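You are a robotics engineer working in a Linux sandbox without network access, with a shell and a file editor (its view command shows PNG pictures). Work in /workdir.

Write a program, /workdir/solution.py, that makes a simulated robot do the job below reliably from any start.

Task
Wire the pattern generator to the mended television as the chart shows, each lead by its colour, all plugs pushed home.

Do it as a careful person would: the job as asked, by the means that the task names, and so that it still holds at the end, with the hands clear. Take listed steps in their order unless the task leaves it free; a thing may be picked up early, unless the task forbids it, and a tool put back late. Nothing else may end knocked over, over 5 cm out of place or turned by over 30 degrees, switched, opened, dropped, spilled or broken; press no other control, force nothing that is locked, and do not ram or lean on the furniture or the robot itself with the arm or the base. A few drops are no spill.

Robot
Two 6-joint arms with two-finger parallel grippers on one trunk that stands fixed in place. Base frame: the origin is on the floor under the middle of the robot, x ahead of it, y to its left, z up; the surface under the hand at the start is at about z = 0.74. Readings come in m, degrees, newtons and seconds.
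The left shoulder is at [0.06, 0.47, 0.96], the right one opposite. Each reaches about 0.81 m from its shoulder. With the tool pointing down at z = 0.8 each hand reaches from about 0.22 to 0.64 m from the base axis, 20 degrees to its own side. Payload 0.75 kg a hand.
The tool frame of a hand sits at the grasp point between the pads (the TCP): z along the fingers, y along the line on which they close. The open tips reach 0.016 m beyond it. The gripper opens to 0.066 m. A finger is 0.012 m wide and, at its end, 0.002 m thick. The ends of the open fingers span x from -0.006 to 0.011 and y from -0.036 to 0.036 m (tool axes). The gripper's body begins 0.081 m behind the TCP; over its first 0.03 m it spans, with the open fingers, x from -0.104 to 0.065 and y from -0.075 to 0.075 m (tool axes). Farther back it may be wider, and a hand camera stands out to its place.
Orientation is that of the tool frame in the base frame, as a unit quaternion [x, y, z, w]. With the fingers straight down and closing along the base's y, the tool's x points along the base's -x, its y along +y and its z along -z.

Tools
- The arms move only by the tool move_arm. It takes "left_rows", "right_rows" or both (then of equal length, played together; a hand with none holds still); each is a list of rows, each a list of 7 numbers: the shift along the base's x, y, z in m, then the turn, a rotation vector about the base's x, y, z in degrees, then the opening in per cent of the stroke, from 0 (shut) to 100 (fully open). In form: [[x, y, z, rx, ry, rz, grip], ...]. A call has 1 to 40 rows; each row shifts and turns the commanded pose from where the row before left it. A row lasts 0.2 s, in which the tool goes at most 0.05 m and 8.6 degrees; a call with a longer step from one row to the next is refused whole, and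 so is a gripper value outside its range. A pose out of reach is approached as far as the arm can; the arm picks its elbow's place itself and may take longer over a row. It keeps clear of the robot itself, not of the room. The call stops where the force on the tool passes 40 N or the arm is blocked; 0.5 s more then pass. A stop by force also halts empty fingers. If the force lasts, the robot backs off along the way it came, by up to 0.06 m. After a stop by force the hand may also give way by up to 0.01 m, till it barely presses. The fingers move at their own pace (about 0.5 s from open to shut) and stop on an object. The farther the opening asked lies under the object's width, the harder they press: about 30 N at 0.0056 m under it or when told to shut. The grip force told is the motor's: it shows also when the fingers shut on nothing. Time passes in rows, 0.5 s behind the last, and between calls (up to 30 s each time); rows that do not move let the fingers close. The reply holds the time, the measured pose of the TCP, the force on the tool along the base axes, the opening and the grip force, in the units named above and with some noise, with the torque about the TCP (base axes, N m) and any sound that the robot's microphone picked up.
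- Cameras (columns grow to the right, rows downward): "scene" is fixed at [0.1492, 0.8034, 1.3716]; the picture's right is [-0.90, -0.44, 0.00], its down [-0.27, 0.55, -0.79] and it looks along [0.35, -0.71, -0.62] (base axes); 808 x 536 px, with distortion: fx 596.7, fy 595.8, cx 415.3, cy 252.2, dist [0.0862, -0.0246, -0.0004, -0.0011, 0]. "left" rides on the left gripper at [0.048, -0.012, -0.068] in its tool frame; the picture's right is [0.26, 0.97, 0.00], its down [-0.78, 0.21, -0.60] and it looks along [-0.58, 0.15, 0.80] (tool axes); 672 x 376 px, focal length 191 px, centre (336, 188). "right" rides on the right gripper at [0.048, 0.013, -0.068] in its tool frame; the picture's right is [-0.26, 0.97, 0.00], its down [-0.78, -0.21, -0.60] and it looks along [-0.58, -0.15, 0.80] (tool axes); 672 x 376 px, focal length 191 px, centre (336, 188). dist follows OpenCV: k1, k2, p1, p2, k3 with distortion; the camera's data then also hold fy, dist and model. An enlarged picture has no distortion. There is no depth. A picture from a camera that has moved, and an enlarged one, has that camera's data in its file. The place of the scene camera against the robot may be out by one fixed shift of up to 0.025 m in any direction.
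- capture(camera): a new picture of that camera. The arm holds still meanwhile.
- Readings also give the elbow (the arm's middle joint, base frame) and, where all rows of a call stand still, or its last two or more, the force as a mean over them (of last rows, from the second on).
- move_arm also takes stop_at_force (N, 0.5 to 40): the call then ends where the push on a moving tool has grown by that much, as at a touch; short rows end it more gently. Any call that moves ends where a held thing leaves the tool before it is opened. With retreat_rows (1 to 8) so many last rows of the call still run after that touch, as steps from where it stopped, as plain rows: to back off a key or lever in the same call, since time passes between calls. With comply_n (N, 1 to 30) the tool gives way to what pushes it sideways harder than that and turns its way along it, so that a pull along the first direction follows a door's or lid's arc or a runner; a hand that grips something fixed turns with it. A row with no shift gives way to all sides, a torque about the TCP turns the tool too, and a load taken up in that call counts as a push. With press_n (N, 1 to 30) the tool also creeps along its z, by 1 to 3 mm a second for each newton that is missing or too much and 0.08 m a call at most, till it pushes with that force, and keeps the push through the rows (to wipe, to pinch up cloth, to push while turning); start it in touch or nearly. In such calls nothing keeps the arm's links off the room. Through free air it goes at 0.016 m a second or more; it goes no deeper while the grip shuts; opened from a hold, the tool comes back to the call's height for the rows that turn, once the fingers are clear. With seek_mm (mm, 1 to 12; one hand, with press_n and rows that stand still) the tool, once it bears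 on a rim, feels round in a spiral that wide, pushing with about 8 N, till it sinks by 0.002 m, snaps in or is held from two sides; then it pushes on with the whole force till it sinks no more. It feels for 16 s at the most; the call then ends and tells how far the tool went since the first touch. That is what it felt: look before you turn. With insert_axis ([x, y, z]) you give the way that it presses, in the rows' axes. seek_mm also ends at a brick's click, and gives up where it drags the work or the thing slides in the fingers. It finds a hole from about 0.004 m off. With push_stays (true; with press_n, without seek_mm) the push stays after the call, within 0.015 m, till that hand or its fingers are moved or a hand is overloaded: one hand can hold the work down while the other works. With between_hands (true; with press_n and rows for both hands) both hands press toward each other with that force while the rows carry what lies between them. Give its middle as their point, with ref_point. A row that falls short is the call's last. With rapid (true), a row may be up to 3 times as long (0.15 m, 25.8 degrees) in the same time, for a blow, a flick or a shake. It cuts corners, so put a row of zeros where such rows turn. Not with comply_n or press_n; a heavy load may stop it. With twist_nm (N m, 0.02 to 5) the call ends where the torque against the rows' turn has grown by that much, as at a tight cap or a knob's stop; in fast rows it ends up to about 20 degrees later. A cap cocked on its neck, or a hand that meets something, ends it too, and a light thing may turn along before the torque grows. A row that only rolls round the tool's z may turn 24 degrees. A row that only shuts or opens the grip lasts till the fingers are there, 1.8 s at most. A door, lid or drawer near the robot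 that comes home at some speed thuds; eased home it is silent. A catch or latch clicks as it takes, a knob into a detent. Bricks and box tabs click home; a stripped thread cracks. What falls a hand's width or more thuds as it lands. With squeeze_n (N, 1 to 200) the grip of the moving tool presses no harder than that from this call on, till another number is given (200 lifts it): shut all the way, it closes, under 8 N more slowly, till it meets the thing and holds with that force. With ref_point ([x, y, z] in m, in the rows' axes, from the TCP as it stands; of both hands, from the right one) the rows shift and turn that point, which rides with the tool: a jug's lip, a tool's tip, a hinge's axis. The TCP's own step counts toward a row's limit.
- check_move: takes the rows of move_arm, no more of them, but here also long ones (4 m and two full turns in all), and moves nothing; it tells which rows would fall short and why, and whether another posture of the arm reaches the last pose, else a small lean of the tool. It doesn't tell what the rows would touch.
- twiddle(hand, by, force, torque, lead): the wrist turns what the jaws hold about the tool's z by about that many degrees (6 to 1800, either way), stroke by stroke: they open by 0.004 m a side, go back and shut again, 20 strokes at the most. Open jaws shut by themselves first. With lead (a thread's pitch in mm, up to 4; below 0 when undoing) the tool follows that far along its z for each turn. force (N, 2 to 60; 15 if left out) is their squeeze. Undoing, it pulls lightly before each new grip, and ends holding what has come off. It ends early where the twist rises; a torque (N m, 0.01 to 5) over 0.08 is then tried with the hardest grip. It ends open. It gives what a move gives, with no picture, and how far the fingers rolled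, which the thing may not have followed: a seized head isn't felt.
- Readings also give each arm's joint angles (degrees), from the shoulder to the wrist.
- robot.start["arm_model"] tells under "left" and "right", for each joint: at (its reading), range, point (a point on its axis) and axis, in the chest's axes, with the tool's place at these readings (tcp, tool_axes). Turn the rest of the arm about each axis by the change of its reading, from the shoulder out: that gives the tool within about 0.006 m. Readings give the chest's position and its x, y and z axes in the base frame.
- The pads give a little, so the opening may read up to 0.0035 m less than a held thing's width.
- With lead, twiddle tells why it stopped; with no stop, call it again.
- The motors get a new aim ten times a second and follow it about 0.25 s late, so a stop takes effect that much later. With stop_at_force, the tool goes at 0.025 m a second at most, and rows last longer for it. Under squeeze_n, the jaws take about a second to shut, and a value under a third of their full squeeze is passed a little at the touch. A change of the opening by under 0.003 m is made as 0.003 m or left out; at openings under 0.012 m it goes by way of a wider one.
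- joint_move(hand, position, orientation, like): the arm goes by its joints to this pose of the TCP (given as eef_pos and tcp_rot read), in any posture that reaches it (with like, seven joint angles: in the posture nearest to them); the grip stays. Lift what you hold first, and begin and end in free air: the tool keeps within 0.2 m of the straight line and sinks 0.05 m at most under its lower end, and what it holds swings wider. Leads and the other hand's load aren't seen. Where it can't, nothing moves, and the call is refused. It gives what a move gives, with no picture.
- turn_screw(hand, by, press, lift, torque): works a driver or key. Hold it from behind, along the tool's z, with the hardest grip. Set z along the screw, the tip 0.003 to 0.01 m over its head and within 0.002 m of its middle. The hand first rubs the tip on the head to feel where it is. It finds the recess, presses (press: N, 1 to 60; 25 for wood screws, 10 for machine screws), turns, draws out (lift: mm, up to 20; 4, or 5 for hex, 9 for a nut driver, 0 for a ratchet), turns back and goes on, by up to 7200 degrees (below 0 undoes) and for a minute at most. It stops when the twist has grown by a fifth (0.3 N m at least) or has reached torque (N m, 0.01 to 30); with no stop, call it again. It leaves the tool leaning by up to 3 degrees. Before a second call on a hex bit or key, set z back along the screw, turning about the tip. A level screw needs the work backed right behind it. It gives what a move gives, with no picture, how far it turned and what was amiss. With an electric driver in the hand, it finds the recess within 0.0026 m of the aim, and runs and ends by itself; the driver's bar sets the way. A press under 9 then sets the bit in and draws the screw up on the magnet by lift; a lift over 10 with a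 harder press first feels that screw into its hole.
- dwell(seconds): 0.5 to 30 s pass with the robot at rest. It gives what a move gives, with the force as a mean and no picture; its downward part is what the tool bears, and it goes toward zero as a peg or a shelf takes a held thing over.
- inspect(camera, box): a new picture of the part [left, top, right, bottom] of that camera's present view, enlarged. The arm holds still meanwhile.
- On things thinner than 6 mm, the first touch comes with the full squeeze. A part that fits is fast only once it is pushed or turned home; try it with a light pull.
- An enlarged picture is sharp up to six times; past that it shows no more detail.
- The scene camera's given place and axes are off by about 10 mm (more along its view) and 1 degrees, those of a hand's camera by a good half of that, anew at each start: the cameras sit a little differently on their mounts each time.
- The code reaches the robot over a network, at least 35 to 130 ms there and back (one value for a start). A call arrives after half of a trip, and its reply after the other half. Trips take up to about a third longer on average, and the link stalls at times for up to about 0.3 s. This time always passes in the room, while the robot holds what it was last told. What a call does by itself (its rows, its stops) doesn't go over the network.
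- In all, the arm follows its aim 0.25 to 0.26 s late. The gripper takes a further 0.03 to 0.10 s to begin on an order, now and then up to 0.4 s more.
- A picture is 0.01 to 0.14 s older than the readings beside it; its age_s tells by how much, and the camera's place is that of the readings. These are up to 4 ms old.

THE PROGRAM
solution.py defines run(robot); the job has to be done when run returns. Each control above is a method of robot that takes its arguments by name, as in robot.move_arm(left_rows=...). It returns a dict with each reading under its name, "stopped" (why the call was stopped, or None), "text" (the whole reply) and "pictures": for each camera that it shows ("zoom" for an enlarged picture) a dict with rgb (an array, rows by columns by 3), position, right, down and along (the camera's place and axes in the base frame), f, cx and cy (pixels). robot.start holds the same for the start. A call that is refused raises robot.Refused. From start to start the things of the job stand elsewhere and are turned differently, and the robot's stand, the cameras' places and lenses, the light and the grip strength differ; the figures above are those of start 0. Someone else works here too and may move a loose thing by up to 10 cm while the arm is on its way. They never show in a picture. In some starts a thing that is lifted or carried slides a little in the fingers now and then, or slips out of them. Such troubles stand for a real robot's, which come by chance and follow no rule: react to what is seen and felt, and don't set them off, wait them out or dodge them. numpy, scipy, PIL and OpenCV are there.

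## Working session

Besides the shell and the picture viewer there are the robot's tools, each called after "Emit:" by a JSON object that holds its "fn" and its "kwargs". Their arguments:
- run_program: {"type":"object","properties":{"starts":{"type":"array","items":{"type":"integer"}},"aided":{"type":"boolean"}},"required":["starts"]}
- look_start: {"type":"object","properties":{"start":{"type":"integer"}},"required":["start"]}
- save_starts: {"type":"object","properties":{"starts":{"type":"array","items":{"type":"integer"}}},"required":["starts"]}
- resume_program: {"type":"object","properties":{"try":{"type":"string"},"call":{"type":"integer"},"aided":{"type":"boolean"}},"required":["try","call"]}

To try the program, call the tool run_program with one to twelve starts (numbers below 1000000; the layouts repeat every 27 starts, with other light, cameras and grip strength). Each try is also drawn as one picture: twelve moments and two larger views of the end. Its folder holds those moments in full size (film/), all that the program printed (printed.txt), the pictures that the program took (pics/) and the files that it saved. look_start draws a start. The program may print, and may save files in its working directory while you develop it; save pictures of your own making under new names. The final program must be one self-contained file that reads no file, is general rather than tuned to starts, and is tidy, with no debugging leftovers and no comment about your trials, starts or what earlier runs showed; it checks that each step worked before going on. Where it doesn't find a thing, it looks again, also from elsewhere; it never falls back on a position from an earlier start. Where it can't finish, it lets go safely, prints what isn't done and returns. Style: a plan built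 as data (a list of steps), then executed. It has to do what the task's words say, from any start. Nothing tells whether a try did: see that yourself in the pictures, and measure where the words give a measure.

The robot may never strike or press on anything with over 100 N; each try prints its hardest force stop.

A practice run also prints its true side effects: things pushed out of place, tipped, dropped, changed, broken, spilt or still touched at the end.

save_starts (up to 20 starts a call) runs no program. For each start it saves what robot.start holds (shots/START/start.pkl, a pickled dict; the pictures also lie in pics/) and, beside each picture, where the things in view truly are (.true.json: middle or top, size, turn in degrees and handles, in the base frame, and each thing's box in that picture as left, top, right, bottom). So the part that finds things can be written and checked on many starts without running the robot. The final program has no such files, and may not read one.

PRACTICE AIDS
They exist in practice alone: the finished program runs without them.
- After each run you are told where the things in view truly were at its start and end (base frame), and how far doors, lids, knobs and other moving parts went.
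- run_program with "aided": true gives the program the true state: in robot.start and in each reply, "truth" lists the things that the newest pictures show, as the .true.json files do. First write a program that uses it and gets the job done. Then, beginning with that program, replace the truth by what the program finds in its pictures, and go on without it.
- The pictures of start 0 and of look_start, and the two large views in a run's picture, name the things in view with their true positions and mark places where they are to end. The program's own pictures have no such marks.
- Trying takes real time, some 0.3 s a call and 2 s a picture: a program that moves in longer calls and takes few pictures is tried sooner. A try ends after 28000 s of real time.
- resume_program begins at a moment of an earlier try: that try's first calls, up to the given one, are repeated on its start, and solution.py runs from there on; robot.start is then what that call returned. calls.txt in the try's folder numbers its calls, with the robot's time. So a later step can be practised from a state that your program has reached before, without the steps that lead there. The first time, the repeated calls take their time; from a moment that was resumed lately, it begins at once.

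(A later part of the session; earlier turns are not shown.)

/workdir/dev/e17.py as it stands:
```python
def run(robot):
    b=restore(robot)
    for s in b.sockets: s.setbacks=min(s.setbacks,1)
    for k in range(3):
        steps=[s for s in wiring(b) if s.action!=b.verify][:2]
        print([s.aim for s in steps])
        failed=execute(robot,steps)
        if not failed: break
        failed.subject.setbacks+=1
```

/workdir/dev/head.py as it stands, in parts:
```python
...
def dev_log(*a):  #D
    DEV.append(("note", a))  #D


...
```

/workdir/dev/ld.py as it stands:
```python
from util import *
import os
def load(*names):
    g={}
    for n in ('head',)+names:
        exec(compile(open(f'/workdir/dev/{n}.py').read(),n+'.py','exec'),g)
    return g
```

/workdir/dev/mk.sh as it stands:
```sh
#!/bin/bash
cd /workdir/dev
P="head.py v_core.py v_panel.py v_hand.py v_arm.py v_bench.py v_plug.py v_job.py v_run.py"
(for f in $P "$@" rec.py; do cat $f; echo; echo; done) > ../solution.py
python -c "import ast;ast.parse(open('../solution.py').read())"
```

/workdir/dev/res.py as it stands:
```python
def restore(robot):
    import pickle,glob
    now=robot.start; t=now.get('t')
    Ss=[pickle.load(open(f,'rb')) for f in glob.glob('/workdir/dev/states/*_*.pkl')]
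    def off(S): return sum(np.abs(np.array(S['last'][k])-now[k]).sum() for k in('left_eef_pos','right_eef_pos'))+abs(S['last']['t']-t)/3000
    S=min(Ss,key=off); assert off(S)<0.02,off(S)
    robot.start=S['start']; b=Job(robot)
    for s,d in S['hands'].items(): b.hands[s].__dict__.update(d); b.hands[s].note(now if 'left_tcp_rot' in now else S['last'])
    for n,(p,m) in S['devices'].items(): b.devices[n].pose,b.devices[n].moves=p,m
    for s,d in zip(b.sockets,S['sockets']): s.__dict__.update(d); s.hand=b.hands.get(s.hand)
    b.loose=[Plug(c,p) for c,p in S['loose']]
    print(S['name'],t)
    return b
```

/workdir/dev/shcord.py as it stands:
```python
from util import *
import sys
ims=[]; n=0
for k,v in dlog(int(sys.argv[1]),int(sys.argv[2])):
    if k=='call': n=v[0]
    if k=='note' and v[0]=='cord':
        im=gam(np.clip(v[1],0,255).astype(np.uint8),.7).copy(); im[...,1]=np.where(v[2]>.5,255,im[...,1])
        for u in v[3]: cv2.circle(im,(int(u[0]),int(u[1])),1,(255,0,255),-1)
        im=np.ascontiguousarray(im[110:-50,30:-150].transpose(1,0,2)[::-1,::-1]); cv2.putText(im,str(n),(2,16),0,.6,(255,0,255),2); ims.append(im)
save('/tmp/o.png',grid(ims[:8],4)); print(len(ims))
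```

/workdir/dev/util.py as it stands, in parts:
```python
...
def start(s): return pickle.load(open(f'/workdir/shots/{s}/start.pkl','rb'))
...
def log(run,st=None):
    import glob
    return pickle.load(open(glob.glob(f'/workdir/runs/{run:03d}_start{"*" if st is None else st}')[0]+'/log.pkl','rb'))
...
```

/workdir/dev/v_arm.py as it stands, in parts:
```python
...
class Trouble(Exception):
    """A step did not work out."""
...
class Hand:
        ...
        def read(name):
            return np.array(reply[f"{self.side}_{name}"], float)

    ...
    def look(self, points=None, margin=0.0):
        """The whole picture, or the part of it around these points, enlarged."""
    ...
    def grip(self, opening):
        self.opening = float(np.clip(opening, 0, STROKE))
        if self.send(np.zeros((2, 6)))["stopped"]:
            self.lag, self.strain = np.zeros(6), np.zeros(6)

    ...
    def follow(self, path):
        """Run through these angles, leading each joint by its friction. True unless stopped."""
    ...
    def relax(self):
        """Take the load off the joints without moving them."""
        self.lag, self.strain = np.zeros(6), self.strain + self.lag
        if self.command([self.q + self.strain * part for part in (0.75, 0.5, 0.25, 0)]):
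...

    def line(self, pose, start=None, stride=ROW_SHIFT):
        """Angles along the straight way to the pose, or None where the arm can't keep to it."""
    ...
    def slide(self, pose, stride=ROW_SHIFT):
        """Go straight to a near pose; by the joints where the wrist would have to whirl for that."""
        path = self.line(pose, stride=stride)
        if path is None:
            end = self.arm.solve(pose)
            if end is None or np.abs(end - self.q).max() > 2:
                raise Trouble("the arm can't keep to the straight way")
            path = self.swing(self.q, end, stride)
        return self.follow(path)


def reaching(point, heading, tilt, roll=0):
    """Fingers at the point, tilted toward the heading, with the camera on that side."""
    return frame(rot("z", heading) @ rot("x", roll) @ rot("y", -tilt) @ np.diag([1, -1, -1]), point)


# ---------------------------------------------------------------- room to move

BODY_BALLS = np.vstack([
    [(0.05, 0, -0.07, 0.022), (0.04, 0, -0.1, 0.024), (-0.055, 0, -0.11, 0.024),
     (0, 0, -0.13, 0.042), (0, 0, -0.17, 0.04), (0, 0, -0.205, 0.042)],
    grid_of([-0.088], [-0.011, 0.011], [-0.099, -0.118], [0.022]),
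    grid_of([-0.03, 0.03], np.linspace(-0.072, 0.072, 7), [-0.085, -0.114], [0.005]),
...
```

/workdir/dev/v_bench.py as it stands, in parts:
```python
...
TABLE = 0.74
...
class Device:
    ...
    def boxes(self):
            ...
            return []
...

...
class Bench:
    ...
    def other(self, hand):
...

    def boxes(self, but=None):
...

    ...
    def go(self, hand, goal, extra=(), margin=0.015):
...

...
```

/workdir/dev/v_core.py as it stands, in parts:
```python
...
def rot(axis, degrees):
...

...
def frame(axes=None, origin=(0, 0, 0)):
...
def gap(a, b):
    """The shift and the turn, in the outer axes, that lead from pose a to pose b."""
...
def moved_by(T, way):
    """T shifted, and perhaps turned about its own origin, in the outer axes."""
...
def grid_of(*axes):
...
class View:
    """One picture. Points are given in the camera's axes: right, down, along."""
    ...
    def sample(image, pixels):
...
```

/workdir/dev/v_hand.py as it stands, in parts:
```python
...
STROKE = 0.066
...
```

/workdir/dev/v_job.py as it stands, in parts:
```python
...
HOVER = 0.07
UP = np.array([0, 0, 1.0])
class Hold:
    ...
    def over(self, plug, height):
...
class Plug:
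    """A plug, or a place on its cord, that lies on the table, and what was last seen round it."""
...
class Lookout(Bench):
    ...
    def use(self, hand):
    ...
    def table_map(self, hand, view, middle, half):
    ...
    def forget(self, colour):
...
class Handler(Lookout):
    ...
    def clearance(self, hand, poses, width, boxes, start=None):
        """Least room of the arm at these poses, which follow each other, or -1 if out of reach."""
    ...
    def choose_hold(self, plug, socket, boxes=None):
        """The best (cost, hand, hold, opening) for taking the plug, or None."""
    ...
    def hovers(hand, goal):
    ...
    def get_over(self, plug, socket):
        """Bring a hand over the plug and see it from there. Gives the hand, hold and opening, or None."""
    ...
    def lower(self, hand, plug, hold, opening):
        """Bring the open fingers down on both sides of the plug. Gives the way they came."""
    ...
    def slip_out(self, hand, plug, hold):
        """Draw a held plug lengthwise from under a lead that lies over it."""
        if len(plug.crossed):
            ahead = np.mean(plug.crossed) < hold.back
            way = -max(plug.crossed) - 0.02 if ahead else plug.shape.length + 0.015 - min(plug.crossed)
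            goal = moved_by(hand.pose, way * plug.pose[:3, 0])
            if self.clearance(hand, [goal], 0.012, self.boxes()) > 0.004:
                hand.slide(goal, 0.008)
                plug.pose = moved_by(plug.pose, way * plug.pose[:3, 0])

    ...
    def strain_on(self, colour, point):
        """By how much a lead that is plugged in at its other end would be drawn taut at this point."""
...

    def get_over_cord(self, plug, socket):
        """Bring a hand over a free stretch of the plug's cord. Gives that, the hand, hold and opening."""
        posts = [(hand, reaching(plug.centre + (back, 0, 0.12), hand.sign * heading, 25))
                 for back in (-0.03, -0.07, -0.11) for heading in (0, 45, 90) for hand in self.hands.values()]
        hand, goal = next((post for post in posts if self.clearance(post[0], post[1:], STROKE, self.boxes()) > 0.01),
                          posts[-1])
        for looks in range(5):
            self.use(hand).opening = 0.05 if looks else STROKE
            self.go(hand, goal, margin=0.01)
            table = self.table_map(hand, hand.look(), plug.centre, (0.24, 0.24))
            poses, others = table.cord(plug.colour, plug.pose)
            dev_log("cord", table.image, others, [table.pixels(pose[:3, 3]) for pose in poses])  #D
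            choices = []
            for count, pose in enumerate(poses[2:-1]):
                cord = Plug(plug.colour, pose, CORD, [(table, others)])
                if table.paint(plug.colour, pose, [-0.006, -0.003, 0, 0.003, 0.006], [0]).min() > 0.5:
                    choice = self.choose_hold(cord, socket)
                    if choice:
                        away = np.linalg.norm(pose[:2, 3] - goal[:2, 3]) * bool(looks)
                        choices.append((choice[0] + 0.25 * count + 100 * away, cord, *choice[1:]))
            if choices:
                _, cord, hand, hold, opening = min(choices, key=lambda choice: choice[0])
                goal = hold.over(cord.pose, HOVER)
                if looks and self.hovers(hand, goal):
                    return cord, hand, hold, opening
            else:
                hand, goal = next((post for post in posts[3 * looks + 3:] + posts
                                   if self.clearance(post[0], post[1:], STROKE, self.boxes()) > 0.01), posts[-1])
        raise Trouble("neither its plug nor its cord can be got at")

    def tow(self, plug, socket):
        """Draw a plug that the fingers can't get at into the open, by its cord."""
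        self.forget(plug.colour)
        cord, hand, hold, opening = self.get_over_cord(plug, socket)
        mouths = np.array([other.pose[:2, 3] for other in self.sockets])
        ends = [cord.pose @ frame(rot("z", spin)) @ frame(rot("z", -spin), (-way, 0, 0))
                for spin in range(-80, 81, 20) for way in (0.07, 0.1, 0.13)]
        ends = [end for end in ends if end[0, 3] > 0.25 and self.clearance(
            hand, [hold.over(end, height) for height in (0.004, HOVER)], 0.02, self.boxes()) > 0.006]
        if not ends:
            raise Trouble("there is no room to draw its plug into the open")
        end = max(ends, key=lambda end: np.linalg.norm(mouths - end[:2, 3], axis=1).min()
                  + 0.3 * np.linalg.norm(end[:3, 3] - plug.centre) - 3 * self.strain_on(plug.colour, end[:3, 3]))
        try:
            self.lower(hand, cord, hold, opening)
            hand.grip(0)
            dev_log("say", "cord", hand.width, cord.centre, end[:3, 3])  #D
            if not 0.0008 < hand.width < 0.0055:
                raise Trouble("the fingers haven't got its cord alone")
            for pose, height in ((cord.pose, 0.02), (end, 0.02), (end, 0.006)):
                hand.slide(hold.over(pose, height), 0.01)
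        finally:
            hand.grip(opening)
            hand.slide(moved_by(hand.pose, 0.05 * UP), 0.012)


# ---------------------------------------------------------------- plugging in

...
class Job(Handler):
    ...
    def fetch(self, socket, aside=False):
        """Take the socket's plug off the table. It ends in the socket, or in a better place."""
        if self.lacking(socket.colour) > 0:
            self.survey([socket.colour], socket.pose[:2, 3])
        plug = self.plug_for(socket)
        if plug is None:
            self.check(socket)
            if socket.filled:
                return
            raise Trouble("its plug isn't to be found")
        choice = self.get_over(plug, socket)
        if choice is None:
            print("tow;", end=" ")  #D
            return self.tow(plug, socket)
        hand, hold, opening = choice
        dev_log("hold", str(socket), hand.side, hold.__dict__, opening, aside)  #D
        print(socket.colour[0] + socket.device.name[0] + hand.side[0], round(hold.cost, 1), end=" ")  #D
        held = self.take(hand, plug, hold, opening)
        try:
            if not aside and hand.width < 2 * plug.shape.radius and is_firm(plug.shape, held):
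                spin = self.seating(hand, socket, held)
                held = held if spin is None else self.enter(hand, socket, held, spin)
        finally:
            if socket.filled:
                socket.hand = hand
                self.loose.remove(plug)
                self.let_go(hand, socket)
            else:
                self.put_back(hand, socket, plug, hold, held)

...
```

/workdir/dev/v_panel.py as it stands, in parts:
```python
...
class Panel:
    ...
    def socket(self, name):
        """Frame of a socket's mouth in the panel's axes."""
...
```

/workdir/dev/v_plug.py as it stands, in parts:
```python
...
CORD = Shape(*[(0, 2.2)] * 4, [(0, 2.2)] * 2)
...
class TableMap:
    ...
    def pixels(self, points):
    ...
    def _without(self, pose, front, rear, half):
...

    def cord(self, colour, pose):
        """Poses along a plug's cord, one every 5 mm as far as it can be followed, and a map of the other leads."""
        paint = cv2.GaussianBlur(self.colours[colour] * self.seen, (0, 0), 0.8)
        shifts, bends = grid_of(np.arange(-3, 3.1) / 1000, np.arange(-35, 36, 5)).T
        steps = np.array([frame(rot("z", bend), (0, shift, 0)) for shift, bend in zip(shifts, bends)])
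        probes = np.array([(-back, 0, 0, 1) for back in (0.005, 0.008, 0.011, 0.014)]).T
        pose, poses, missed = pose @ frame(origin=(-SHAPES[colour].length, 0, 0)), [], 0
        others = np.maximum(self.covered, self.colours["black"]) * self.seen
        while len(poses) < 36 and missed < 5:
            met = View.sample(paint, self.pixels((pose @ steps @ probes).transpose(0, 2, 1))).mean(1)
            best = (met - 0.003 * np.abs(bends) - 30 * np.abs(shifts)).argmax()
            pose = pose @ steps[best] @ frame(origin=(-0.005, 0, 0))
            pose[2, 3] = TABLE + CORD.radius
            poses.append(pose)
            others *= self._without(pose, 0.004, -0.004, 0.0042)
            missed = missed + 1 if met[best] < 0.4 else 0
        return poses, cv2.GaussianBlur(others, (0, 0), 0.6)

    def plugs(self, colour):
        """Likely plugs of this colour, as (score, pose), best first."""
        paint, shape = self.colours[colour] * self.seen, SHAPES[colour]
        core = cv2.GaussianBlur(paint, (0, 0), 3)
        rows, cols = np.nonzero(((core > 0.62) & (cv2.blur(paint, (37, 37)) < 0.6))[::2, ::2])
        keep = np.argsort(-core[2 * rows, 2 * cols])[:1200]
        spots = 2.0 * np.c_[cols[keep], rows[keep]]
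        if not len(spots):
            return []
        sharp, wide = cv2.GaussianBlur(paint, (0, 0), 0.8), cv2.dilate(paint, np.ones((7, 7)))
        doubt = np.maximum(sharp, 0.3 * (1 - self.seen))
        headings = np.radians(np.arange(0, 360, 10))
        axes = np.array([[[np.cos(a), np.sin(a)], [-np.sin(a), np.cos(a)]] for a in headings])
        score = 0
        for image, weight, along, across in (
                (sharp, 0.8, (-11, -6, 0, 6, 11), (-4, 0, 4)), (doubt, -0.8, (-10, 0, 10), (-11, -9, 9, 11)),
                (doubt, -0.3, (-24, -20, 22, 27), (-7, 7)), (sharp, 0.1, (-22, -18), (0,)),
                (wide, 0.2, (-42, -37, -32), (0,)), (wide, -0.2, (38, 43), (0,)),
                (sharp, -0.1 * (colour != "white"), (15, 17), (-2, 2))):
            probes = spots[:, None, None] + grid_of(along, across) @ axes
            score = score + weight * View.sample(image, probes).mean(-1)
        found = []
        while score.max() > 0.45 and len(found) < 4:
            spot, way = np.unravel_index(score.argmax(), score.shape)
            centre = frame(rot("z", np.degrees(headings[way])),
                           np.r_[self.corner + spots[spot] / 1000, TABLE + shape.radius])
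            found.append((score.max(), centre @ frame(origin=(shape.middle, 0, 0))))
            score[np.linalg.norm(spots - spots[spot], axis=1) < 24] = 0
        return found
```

```bash
cd /workdir/dev && python - <<'E'
import re
s=open('v_job.py').read()
a=s.index('    def get_over_cord(self, plug, socket):'); b=s.index('    def tow(self, plug, socket):')
new='''    def cord_hold(self, hand, socket, start, count):
        """See the cord that runs on from the start. Gives a free place on it, a hand, hold and opening, or None."""
        table = self.table_map(hand, hand.look(), start[:3, 3], (0.2, 0.2))
        poses, others = table.cord(socket.colour, start, count)
        dev_log("cord", table.image, others, [table.pixels(pose[:3, 3]) for pose in poses])  #D
        choices = []
        for rank, pose in enumerate(poses[2:-2]):
            cord = Plug(socket.colour, pose, CORD, [(table, others)])
            if table.paint(socket.colour, pose, [-0.006, -0.003, 0, 0.003, 0.006], [0]).min() > 0.5:
                choice = self.choose_hold(cord, socket)
                if choice:
                    choices.append((choice[0] + 0.25 * rank, cord, *choice[1:]))
        return min(choices, key=lambda choice: choice[0])[1:] if choices else None

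    def get_over_cord(self, plug, socket):
        """Bring a hand over a free stretch of the plug's cord. Gives that, the hand, hold and opening."""
        posts = [(hand, reaching(plug.centre + (back, aside, 0.12), hand.sign * heading, 25))
                 for back, aside in ((-0.05, 0), (-0.09, 0.05), (-0.09, -0.05), (-0.13, 0))
                 for heading in (0, 60) for hand in self.hands.values()]
        posts = [(hand, post) for hand, post in posts if self.clearance(hand, [post], STROKE, self.boxes()) > 0.01]
        for hand, post in posts[::max(1, len(posts) // 4)]:
            self.use(hand).opening = STROKE
            self.go(hand, post, margin=0.01)
            choice = self.cord_hold(hand, socket, plug.pose @ frame(origin=(-plug.shape.length, 0, 0)), 36)
            for looks in range(4):
                if choice is None:
                    break
                cord, hand, hold, _ = choice
                if looks and self.hovers(hand, hold.over(cord.pose, HOVER)):
                    return choice
                self.use(hand).opening = 0.05
                self.go(hand, hold.over(cord.pose, HOVER), margin=0.01)
                choice = self.cord_hold(hand, socket, cord.pose @ frame(origin=(0.02, 0, 0)), 10)
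        raise Trouble("neither its plug nor its cord can be got at")

'''
s=s[:a]+new+s[b:]
s=s.replace('''        choice = self.get_over(plug, socket)
        if choice is None:''','''        choice = self.get_over(plug, socket) if len(plug.blocked) < 3 else None
        if choice is None:''')
open('v_job.py','w').write(s)
s=open('v_plug.py').read()
a=s.index('    def cord(self, colour, pose):'); b=s.index('    def plugs(self, colour):')
new='''    def cord(self, colour, pose, count):
        """Poses along a cord from this one on, every 5 mm as far as it can be followed, and a map of other leads."""
        paint = cv2.GaussianBlur(self.colours[colour] * self.seen, (0, 0), 0.8)
        others = np.maximum(self.covered, self.colours["black"]) * self.seen
        shifts, bends = grid_of(np.arange(-8, 8.1) / 1000, np.arange(-35, 36, 5)).T
        steps = np.array([frame(rot("z", bend), (0, shift, 0)) for shift, bend in zip(shifts, bends)])
        probes = np.array([(-back, 0, 0, 1) for back in (0.005, 0.009, 0.013, 0.017, 0.021)]).T
        poses, missed = [], 0
        while len(poses) < count and missed < 8:
            met = View.sample(paint, self.pixels((pose @ steps @ probes).transpose(0, 2, 1))) @ [0.35, 0.3, 0.15, 0.1, 0.1]
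            best = (met - 0.003 * np.abs(bends) - (50 if poses and not missed else 20) * np.abs(shifts)).argmax()
            pose = pose @ steps[best] @ frame(origin=(-0.005, 0, 0))
            pose[2, 3] = TABLE + CORD.radius
            poses.append(pose)
            others *= self._without(pose, 0.004, -0.004, 0.0042)
            missed = missed + 1 if met[best] < 0.4 else 0
        return poses, cv2.GaussianBlur(others, (0, 0), 0.6)

'''
s=s[:a]+new+s[b:]
open('v_plug.py','w').write(s)
E
sed -i 's/im\[110:-50,30:-150\]/im[60:-60,40:-100]/' shcord.py
./mk.sh res.py e17.py; ls /workdir; ls -d /workdir/*/03* 2>/dev/null
```

```text
dev
pics
runs
shots
solution.py
start0
tab.py
/workdir/runs/030_start10
/workdir/runs/031_start29
/workdir/runs/031_start31
/workdir/runs/031_start34
/workdir/runs/031_start35
/workdir/runs/031_start37
/workdir/runs/031_start38
/workdir/runs/031_start42
/workdir/runs/031_start48
/workdir/runs/032_start29
/workdir/runs/033_start29
/workdir/runs/034_start35
```

Emit:
{"fn": "resume_program", "kwargs": {"try": "031_start35", "call": 564}}

```text
start 35: the program ran to its end; ended at 1388 s after 299 calls; force stops 0; side effects: none; picture: runs/035_start35/film.png
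truly, at the start (base frame, m): yellow lead middle [0.459, -0.133, 0.743]; yellow plug middle [0.444, 0.149, 0.746], turned -12.0 degrees; white lead middle [0.375, -0.077, 0.742]; white plug middle [0.321, 0.209, 0.746], turned 10.0 degrees; white plug middle [0.431, -0.362, 0.746], turned 9.0 degrees; red lead middle [0.466, -0.064, 0.743]; red plug middle [0.472, 0.222, 0.746], turned -1.0 degrees; red plug middle [0.463, -0.35, 0.746], turned -174.0 degrees; black lead middle [0.388, 0.091, 0.743]; black plug middle [0.423, 0.374, 0.747], turned 176.0 degrees; black plug middle [0.362, -0.188, 0.747], turned 7.0 degrees; pattern generator middle [0.613, 0.123, 0.788], turned -106.0 degrees; mended television middle [0.681, -0.179, 0.862], turned -100.0 degrees
truly, at the end (base frame, m): yellow lead middle [0.426, 0.036, 0.767]; yellow plug middle [0.547, 0.22, 0.795], turned -105.0 degrees; yellow plug middle [0.54, -0.114, 0.795], turned 80.0 degrees; white lead middle [0.41, 0.015, 0.767]; white plug middle [0.538, 0.187, 0.795], turned 73.0 degrees; white plug middle [0.533, -0.148, 0.795], turned 81.0 degrees; red lead middle [0.395, 0.0, 0.752]; red plug middle [0.465, 0.199, 0.747], turned -43.0 degrees; red plug middle [0.528, -0.183, 0.795], turned 82.0 degrees; black lead middle [0.393, 0.036, 0.76]; black plug middle [0.513, 0.111, 0.794], turned -100.0 degrees; black plug middle [0.545, -0.07, 0.794], turned 85.0 degrees; mended television middle [0.681, -0.179, 0.862], turned -100.0 degrees; pattern generator middle [0.613, 0.123, 0.788], turned -106.0 degrees
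truly, parts that move: brown flat box lid flap turns from 90 (shut) to 0 (open) degrees: 0 at the start, 0 to 0 on the way, 0 at the end
(31, 35, 564) 926.0
['connect the yellow lead in VIDEO of the television', 'connect the yellow lead in VIDEO of the generator']
tow; Could not connect the yellow lead in VIDEO of the television: neither its plug nor its cord can be got at.
['connect the yellow lead in VIDEO of the generator', 'connect the yellow lead in VIDEO of the television']
ygl 0.6 p13 in; tow; Could not connect the yellow lead in VIDEO of the television: the white lead in LEFT of the television has been pulled out.
['connect the white lead in LEFT of the television', 'connect the yellow lead in VIDEO of the television']
wtr 0.0 p13 in; ytr 10.0 laid; ytr 2.0 p13 in; cpu 18
```

```bash
cd /workdir/dev && python shcord.py 35 35; cat tr.py | head -30; python tr.py 35 35 0 110 plugfit match strain push advance 2>/dev/null | cut -c1-170 | tail -75
```

```text
11
from ld import *
import sys
g=load('v_core'); globals().update(g)
def f(v,k=1e3,d=1): return '['+' '.join('%.*f'%(d,x*k) for x in v)+']'
def hs(H):
    if H is None: return 'None'
    a,t=H[:3,0],H[:3,3]; back=t[0]/a[0]; c=t-back*a
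    return 'back%.1f bite%.1f y%.1f tilt%.1f yaw%.1f'%(back*1e3,16-c[2]*1e3,c[1]*1e3,np.degrees(np.arcsin(a[2])),np.degrees(a[1]))
def trace(run,st,a=0,b=10**9,skip=()):
    n=0
    for k,v in log(run,st):
        if k=='call':
            n=v[0]
            if a<=n<=b and (v[3]['stopped'] or v[3].get('heard')): print(n,'STOP',str(v[3]['stopped'])[:95],v[3].get('heard'))
        elif k=='note' and a<=n<=b and v[0] not in skip:
            t=v[0]
            if t=='measure': print(n,t,f(v[1][:3,3]),f(rotvec(v[1][:3,:3]),57.3),hs(v[2]))
            elif t=='advance': print(n,' adv %.1f'%(v[1]*1e3),f(v[2]),f(v[3],1,0))
            elif t=='push': print(n,t,v[1],f(v[2]),v[3:])
            elif t=='down': print(n,t,'%.1f'%(v[1]*1e3),f(v[2][:3]),f(v[2][3:],57.3),f(v[3],1,0))
            elif t=='taken': print(n,t,v[1],v[2],hs(v[3]))
            elif t=='hold': print(n,'HOLD',v[1],v[2],'tilt%.0f roll%.0f back%.0f raised%.1f bite%.1f open%.0f'%(np.degrees(np.arcsin(v[3]['frame'][0,2])),v[3]['roll'],v[3]['back']*1e3,v[3]['raised']*1e3,v[3]['bite']*1e3,v[4]*1e3),v[5])
            elif t=='survey': print(n,t,v[1],'%.2f'%v[2],f(v[3],1e3,0),v[4])
            elif t=='plugfit': print(n,' fit %.2f'%v[3])
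            elif t=='match': print(n,' match',v[2],'%.2f'%v[3],f(v[4],1,2))
            elif t in('trouble','say'): print(n,'!!',*v[1:])
if __name__=='__main__':
    a=sys.argv[1:]; trace(*[int(x) for x in a if x.isdigit()],skip=[x for x in a if not x.isdigit()])
13 !! neither its plug nor its cord can be got at
17 survey yellow 0.79 [342 226 746] True
33 survey yellow 0.85 [532 -184 746] True
37 HOLD the yellow lead in VIDEO of the generator left tilt21 roll0 back34 raised0.0 bite4.8 open22 False
48 down -0.1 [0.6 1.1 -0.1] [0.3 -0.2 -0.1] [-4 6 8]
52 taken 0.0109 0.0109 back32.9 bite3.6 y-0.0 tilt21.3 yaw-0.4
58 measure [-26.5 -0.8 1.0] [-0.1 -0.0 -0.0] back32.8 bite3.3 y0.0 tilt21.2 yaw-0.3
64 measure [-6.7 0.4 0.6] [-0.1 -0.2 -0.4] back33.1 bite4.1 y-0.1 tilt21.0 yaw-0.0
74 measure [7.4 0.1 1.2] [0.1 -2.2 -0.1] back33.2 bite4.1 y-0.1 tilt19.0 yaw-0.3
79 !! check 0.93 [ 7.4 -0.2  0. ] -0.5 False
86 !! regrip 0.0054 [-1.3 -0.9  0.7]
93 STOP None snap
99 !! check 0.97 [13.5  0.3  0. ] -0.2 True
```

View /tmp/o.png

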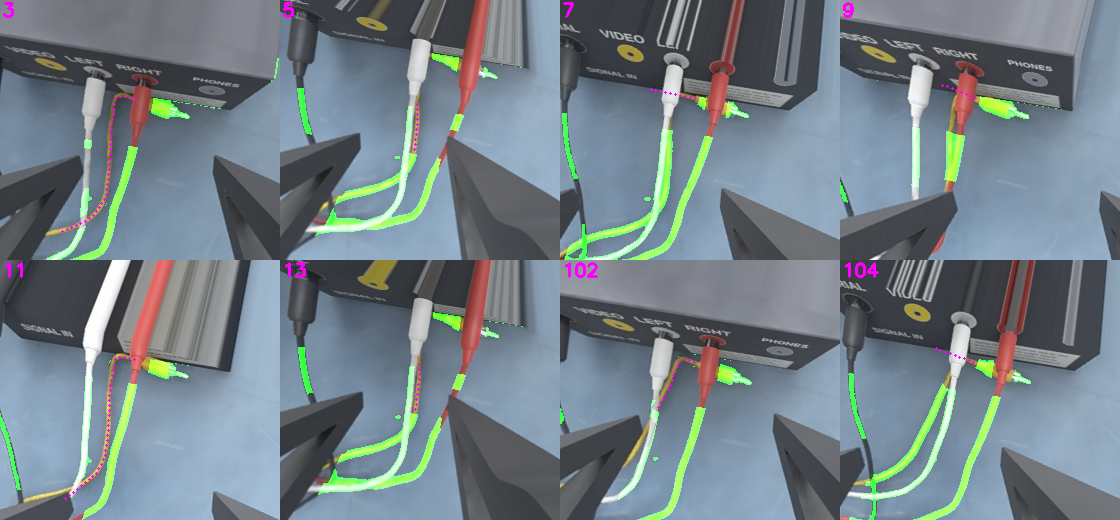

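```bash
cd /workdir/dev && python tr.py 35 35 100 215 plugfit match strain push advance 2>/dev/null | cut -c1-170 | tail -45; python - <<'E'
from ld import *
n=0
for k,v in log(35,35):
    if k=='call' and 104<=v[0]<=135:
        r=v[3]; print(v[0],v[1],list(v[2].keys()),r.get('right_eef_pos'),r.get('right_ft_force'),r.get('right_grip_width'),r.get('heard'))
E
sed -i 's/ims\[:8\]/ims[int(sys.argv[3]) if len(sys.argv)>3 else 0:][:8]/' shcord.py; python shcord.py 35 35 8
```

```text
122 down 0.0 [0.5 -0.3 0.0] [-0.0 0.1 -0.0] [-11 -12 8]
123 !! cord 0.0026 [ 0.4295 -0.0728  0.7422] [ 0.2999 -0.0627  0.7422]
127 STOP None pop
132 !! check 0.97 [13.2 -0.3  0. ] 0.1 True
135 !! check 0.96 [13.8 -0.1  0. ] -0.1 True
139 !! check 0.23 [ 7.6 -1.4  0. ] -0.4 True
142 !! check 0.14 [9.3 0.  0. ] -0.4 True
145 !! check 0.19 [7.4 1.  0. ] -0.5 True
145 !! the white lead in LEFT of the television has been pulled out
148 survey white 1.09 [446 -96 746] True
151 HOLD the white lead in LEFT of the television right tilt30 roll0 back34 raised0.0 bite4.4 open22 False
162 down 0.8 [0.8 1.0 0.8] [0.2 -0.3 0.1] [-4 -6 8]
166 taken 0.0102 0.0102 back32.5 bite2.7 y-0.3 tilt34.4 yaw0.9
172 measure [-26.2 0.8 2.1] [-8.0 1.2 1.4] back32.8 bite3.5 y0.0 tilt35.6 yaw-0.7
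178 measure [-7.3 0.7 1.0] [-8.0 -1.4 -0.4] back32.7 bite3.2 y-0.2 tilt34.1 yaw0.3
189 measure [9.1 0.1 -0.7] [-7.8 0.3 0.5] back32.7 bite3.3 y-0.1 tilt34.6 yaw0.1
194 !! check 0.95 [ 9. -0.  0.] -0.5 False
201 !! regrip 0.0054 [-1.   0.9  0.9]
205 STOP None snap
211 !! check 0.98 [12.9 -0.2  0. ] -0.6 True
214 survey yellow 1.07 [382 -152 746] True
104 capture ['camera'] None None None None
105 move_arm ['right_rows'] [0.4401, -0.2395, 0.8649] [7.9, 6.2, -3.1] 0.0656 None
106 capture ['camera'] None None None None
107 move_arm ['right_rows'] [0.4006, -0.1915, 0.8587] [-4.2, -6.3, 0.9] 0.0656 None
108 capture ['camera'] None None None None
109 move_arm ['right_rows'] [0.4242, -0.0724, 0.8239] [-9.3, -10.4, 1.0] 0.0496 None
110 capture ['camera'] None None None None
111 move_arm ['right_rows'] [0.4276, -0.0733, 0.814] [1.0, 1.8, 3.4] 0.0134 None
112 move_arm ['right_rows'] [0.4268, -0.0747, 0.7819] [2.1, 1.9, 2.5] 0.0134 None
113 move_arm ['right_rows'] [0.4276, -0.0757, 0.7743] [3.1, 4.2, 1.4] 0.0134 None
114 move_arm ['right_rows'] [0.4279, -0.0758, 0.7739] [-5.0, -5.3, 3.1] 0.0134 None
115 move_arm ['right_rows'] [0.4279, -0.0754, 0.7709] [-8.8, -9.2, 3.5] 0.0134 None
116 move_arm ['right_rows'] [0.4296, -0.0739, 0.765] [-1.3, -1.0, 3.1] 0.0134 None
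117 move_arm ['right_rows'] [0.4288, -0.0751, 0.7604] [-0.8, -2.1, 2.5] 0.0134 None
118 move_arm ['right_rows'] [0.4286, -0.0753, 0.76] [1.4, 1.1, 3.6] 0.0134 None
119 move_arm ['right_rows'] [0.4286, -0.0752, 0.7589] [-0.2, 0.3, 2.3] 0.0134 None
120 move_arm ['right_rows'] [0.4284, -0.0755, 0.7577] [-0.4, -0.5, 2.8] 0.0134 None
121 move_arm ['right_rows'] [0.4283, -0.0756, 0.7573] [-8.6, -8.9, 6.5] 0.0138 None
122 move_arm ['right_rows'] [0.4286, -0.0754, 0.7572] [-11.1, -11.7, 8.0] 0.0138 None
123 move_arm ['right_rows'] [0.4288, -0.0752, 0.7572] [-8.2, -8.9, 9.4] 0.0026 None
124 move_arm ['right_rows'] [0.4268, -0.0775, 0.7712] [7.5, 8.5, -5.9] 0.0022 None
125 move_arm ['right_rows'] [0.3291, -0.077, 0.7871] [15.5, 7.6, -3.6] 0.0022 None
126 move_arm ['right_rows'] [0.3274, -0.0783, 0.7665] [17.1, -7.3, 6.1] 0.0022 None
127 move_arm ['right_rows'] [0.2705, -0.0503, 0.7605] [0.7, 0.2, 2.2] 0.0131 pop
128 move_arm ['right_rows'] [0.2705, -0.0518, 0.8071] [-0.3, 0.2, -5.7] 0.0131 None
129 move_arm ['right_rows'] [0.3057, -0.4934, 0.9513] [7.8, -1.2, 1.2] 0.0131 None
130 move_arm ['left_rows'] [0.3045, -0.4934, 0.9508] [5.2, -0.4, 0.1] 0.0131 None
131 inspect ['camera', 'box'] None None None None
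132 inspect ['camera', 'box'] None None None None
133 move_arm ['left_rows'] [0.3042, -0.4934, 0.9507] [5.1, -1.2, -0.7] 0.0131 None
134 inspect ['camera', 'box'] None None None None
135 inspect ['camera', 'box'] None None None None
11
```

View /tmp/o.png

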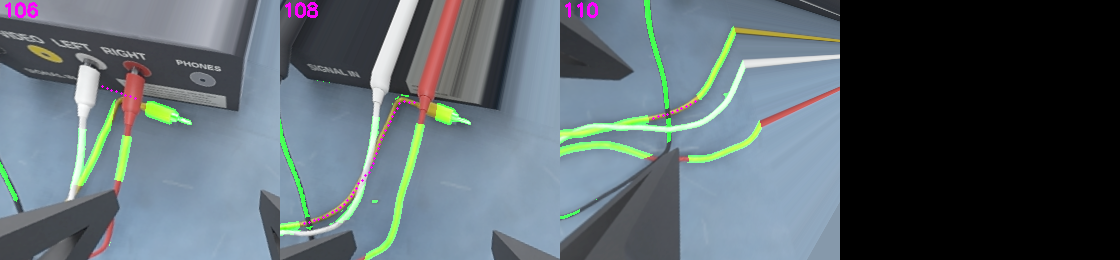

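```bash
cd /workdir/dev && python - <<'E'
s=open('v_job.py').read()
a=s.index('    def cord_hold(self'); b=s.index('# ---------------------------------------------------------------- plugging in')
new='''    def cord_hold(self, hand, plug, socket):
        """See where a plug's cord runs. Gives a free place on it with a hand, hold and opening, or None."""
        table = self.table_map(hand, hand.look(), plug.centre, (0.22, 0.22))
        poses, others = table.cord(plug.colour, plug.pose @ frame(origin=(-plug.shape.length, 0, 0)), 32)
        dev_log("cord", table.image, others, [table.pixels(pose[:3, 3]) for pose in poses])  #D
        choices = []
        for rank, pose in enumerate(poses[2:]):
            cord = Plug(plug.colour, pose, CORD, [(table, others)])
            choice = table.shows_cord(plug.colour, pose) and self.choose_hold(cord, socket)
            if choice:
                choices.append((choice[0] + 0.25 * rank, cord, *choice[1:]))
        return min(choices, key=lambda choice: choice[0])[1:] if choices else None

    def get_over_cord(self, plug, socket):
        """Bring a hand over a free stretch of the plug's cord. Gives that, the hand, hold and opening."""
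        posts = [(hand, reaching(plug.centre + (back, aside, 0.12), hand.sign * heading, 25))
                 for back, aside in ((-0.05, 0), (-0.09, 0.05), (-0.09, -0.05), (-0.13, 0))
                 for heading in (0, 60) for hand in self.hands.values()]
        posts = [(hand, post) for hand, post in posts if self.clearance(hand, [post], STROKE, self.boxes()) > 0.01]
        for hand, post in posts[::max(1, len(posts) // 5)]:
            self.use(hand).opening = STROKE
            self.go(hand, post, margin=0.01)
            choice = self.cord_hold(hand, plug, socket)
            if choice:
                cord, hand, hold, _ = choice
                self.use(hand).opening = 0.05
                self.go(hand, hold.over(cord.pose, HOVER), margin=0.01)
                table = self.table_map(hand, hand.look(), cord.centre, (0.1, 0.1))
                cord.pose = table.cord(plug.colour, cord.pose @ frame(origin=(0.015, 0, 0)), 3)[0][-1]
                dev_log("cord", table.image, table.seen * 0, [table.pixels(cord.centre)])  #D
                if table.shows_cord(plug.colour, cord.pose):
                    return choice
        raise Trouble("neither its plug nor its cord can be got at")

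    def tow(self, plug, socket):
        """Draw a plug that the fingers can't get at into the open, by its cord."""
        self.forget(plug.colour)
        cord, hand, hold, opening = self.get_over_cord(plug, socket)
        mouths = np.array([other.pose[:2, 3] for other in self.sockets])
        ends = [cord.pose @ frame(rot("z", spin)) @ frame(rot("z", -spin), (-way, 0, 0))
                for spin in range(-80, 81, 20) for way in (0.06, 0.085, 0.11)]
        ends = [end for end in ends if end[0, 3] > 0.25 and self.clearance(
            hand, [hold.over(end, height) for height in (0.01, HOVER)], 0.02, self.boxes()) > 0.006]
        if not ends:
            raise Trouble("there is no room to draw its plug into the open")
        end = max(ends, key=lambda end: np.linalg.norm(mouths - end[:2, 3], axis=1).min()
                  + 0.3 * np.linalg.norm(end[:3, 3] - plug.centre) - 3 * self.strain_on(plug.colour, end[:3, 3]))
        try:
            self.lower(hand, cord, hold, opening)
            hand.grip(0)
            dev_log("say", "cord", hand.width, cord.centre, end[:3, 3])  #D
            if not 0.0008 < hand.width < 0.0055:
                raise Trouble("the fingers haven't got its cord alone")
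            hand.slide(hold.over(cord.pose, 0.014), 0.01)
            hand.drag(hold.over(end, 0.012))
        finally:
            hand.grip(opening)
            hand.slide(moved_by(hand.pose, 0.05 * UP), 0.012)


'''
s=s[:a]+new+s[b:]
s=s.replace('''                hand.slide(goal, 0.008)
                plug.pose = moved_by(plug.pose, way * plug.pose[:3, 0])''','''                before = hand.pose
                hand.drag(goal)
                plug.pose = moved_by(plug.pose, gap(before, hand.pose)[:3] * [1, 1, 0])''')
open('v_job.py','w').write(s)
s=open('v_plug.py').read()
s=s.replace('''    def plugs(self, colour):''','''    def shows_cord(self, colour, pose):
        return self.paint(colour, pose, [-0.006, -0.003, 0, 0.003, 0.006], [0]).min() > 0.5

    def plugs(self, colour):''')
open('v_plug.py','w').write(s)
s=open('v_arm.py').read()
s=s.replace('''        return self.follow(path)


def reaching''','''        return self.follow(path)

    def drag(self, pose):
        """Go straight toward the pose bit by bit, but not on against something that holds the hand back."""
        for q in self.line(pose, stride=0.012) or []:
            self.follow([q])
            dev_log("say", "drag", (1000 * gap(self.pose, self.arm.pose(q))[:3]).round(1), self.force)  #D
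            if np.linalg.norm(gap(self.pose, self.arm.pose(q))[:3]) > 0.007:
                self.strain = q - self.q
                self.relax()
                return


def reaching''')
open('v_arm.py','w').write(s)
E
./mk.sh res.py e17.py
```

```text
(no output)
```

Emit:
{"fn": "resume_program", "kwargs": {"try": "031_start35", "call": 564}}

```text
start 35: the program ran to its end; ended at 1516 s after 302 calls; force stops 0; side effects: none; picture: runs/036_start35/film.png
truly, at the start (base frame, m): yellow lead middle [0.459, -0.133, 0.743]; yellow plug middle [0.444, 0.149, 0.746], turned -12.0 degrees; white lead middle [0.375, -0.077, 0.742]; white plug middle [0.321, 0.209, 0.746], turned 10.0 degrees; white plug middle [0.431, -0.362, 0.746], turned 9.0 degrees; red lead middle [0.466, -0.064, 0.743]; red plug middle [0.472, 0.222, 0.746], turned -1.0 degrees; red plug middle [0.463, -0.35, 0.746], turned -174.0 degrees; black lead middle [0.388, 0.091, 0.743]; black plug middle [0.423, 0.374, 0.747], turned 176.0 degrees; black plug middle [0.362, -0.188, 0.747], turned 7.0 degrees; pattern generator middle [0.613, 0.123, 0.788], turned -106.0 degrees; mended television middle [0.681, -0.179, 0.862], turned -100.0 degrees
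truly, at the end (base frame, m): yellow lead middle [0.415, 0.034, 0.765]; yellow plug middle [0.547, 0.22, 0.794], turned 77.0 degrees; yellow plug middle [0.427, -0.158, 0.762], turned -24.0 degrees; white lead middle [0.414, 0.035, 0.766]; white plug middle [0.538, 0.186, 0.795], turned 73.0 degrees; white plug middle [0.534, -0.148, 0.795], turned 81.0 degrees; red lead middle [0.384, 0.005, 0.754]; red plug middle [0.466, 0.198, 0.747], turned -45.0 degrees; red plug middle [0.528, -0.183, 0.795], turned 81.0 degrees; black lead middle [0.393, 0.04, 0.76]; black plug middle [0.513, 0.111, 0.794], turned -101.0 degrees; black plug middle [0.545, -0.069, 0.794], turned 85.0 degrees; pattern generator middle [0.613, 0.123, 0.788], turned -106.0 degrees; mended television middle [0.681, -0.179, 0.862], turned -100.0 degrees; wiring chart middle [0.78, 0.23, 0.88], turned -94.0 degrees
truly, parts that move: brown flat box lid flap turns from 90 (shut) to 0 (open) degrees: 0 at the start, 0 to 0 on the way, 0 at the end
(31, 35, 564) 926.0
['connect the yellow lead in VIDEO of the television', 'connect the yellow lead in VIDEO of the generator']
tow; ytr 12.6 laid; Could not connect the yellow lead in VIDEO of the television: its plug is no longer where it was seen.
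['connect the yellow lead in VIDEO of the generator', 'connect the yellow lead in VIDEO of the television']
ygl 0.6 p13 in; Could not connect the yellow lead in VIDEO of the television: its plug isn't to be found.
['connect the yellow lead in VIDEO of the television']
Could not connect the yellow lead in VIDEO of the television: its plug isn't to be found.
cpu 40
```

```bash
cd /workdir/dev && python tr.py 36 35 0 100 match strain push advance 2>/dev/null | cut -c1-150 | tail -45; cat shw.py | head -20; ls /workdir/runs/036_start35/film
```

```text
17 down -0.3 [0.6 1.4 -0.3] [0.2 -0.4 -0.1] [-3 -3 8]
18 !! cord 0.0026 [ 0.4803 -0.1359  0.7422] [ 0.3783 -0.0947  0.7422]
20 !! drag [-4.6 -0.1 -3.9] [12.2  7.8 -5. ]
21 !! drag [ 1.6 -1.6  0.2] [ 9.4  8.5 -4.7]
22 !! drag [-1.6  1.2 -1.4] [ 8.9  9.1 -5.5]
23 !! drag [-2.5  1.9 -0.2] [ 9.7  7.7 -5.2]
24 !! drag [-0.8  0.6 -0.7] [ 9.9  8.1 -4.4]
25 !! drag [-0.1 -0.  -0.1] [ 9.1  8.1 -4.8]
26 !! drag [-2.8  1.5 -0.4] [ 9.2  7.2 -4.9]
27 !! drag [-1.9  1.8 -1.1] [10.   7.4 -3.9]
28 !! drag [-11.    6.6  -2. ] [13.2  4.9 -2.6]
34  fit 0.91
34 survey yellow 0.90 [472 -162 746] True
38  fit 0.87
38 survey yellow 0.71 [330 262 746] True
42  fit 0.91
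42 HOLD the yellow lead in VIDEO of the television right tilt-20 roll0 back11 raised0.0 bite4.9 open22 False
45  fit 0.87
54 down 0.6 [0.1 1.1 0.6] [0.3 -0.2 0.2] [-1 -1 11]
57 !! drag [-1.2  0.3 -0.9] [ 7.5  5.4 -5. ]
58 !! drag [ 0.6 -0.3 -0.6] [ 7.2  5.4 -5.2]
59 !! drag [-0.6  0.6 -0.9] [ 6.7  5.6 -5.8]
60 !! drag [ 0.5 -0.6 -0.2] [ 7.9  5.1 -4.9]
62  fit 1.00
62 taken 0.009 0.009 back11.5 bite4.1 y0.1 tilt-20.2 yaw3.6
72  fit 0.54
73  fit 0.55
73 !! its plug is no longer where it was seen
77  fit 0.97
77 survey yellow 0.89 [338 234 746] True
80  fit 0.32
80 survey yellow 0.77 [448 -208 746] False
84  fit 0.55
84 survey yellow 0.91 [446 -188 746] False
93  fit 0.54
93 survey yellow 1.04 [448 -184 746] False
from util import *
import sys
def overlay_all(run,st,a,b,cols=3,out='/tmp/o.png',scale=.75):
    from ld import load
    g=load('v_core','v_panel','v_hand','v_arm','v_bench','v_plug')
    L=dlog(run,st); ims=[]; cur=None
    for k,v in L:
        if k=='call':
            n,name,kw,r=v
            cur=None
            if r['pictures'] and name in('inspect','capture') and a<=n<=b:
                p=list(r['pictures'].values())[0]; cur=[gam(p['rgb'],.7).copy(),g['View'](p)]; ims.append(cur[0])
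                cv2.putText(cur[0],str(n),(4,20),0,.7,(255,0,255),2)
        elif k=='note' and cur and v[0]=='plugfit':
            P,_=g['SHAPES'][v[1]].outline(v[2])
            for u in cur[1].project(P): cv2.circle(cur[0],(int(u[0]*4),int(u[1]*4)),5,(0,255,0),-1,cv2.LINE_AA,2)
            cv2.putText(cur[0],'%.2f'%v[3],(64,20),0,.7,(255,0,255),2)
    ims=[cv2.resize(i,None,fx=scale,fy=scale,interpolation=cv2.INTER_AREA) for i in ims]
    save(out,grid(ims,cols)); print(len(ims))
if __name__=='__main__': overlay_all(*map(int,sys.argv[1:5]))
00_924s.png
01_976s.png
02_1027s.png
03_1083s.png
04_1143s.png
05_1208s.png
06_1208s.png
07_1272s.png
08_1341s.png
09_1413s.png
10_1491s.png
11_1516s.png
```

```bash
cd /workdir/dev && python shw.py 36 35 70 84
```

```text
9
```

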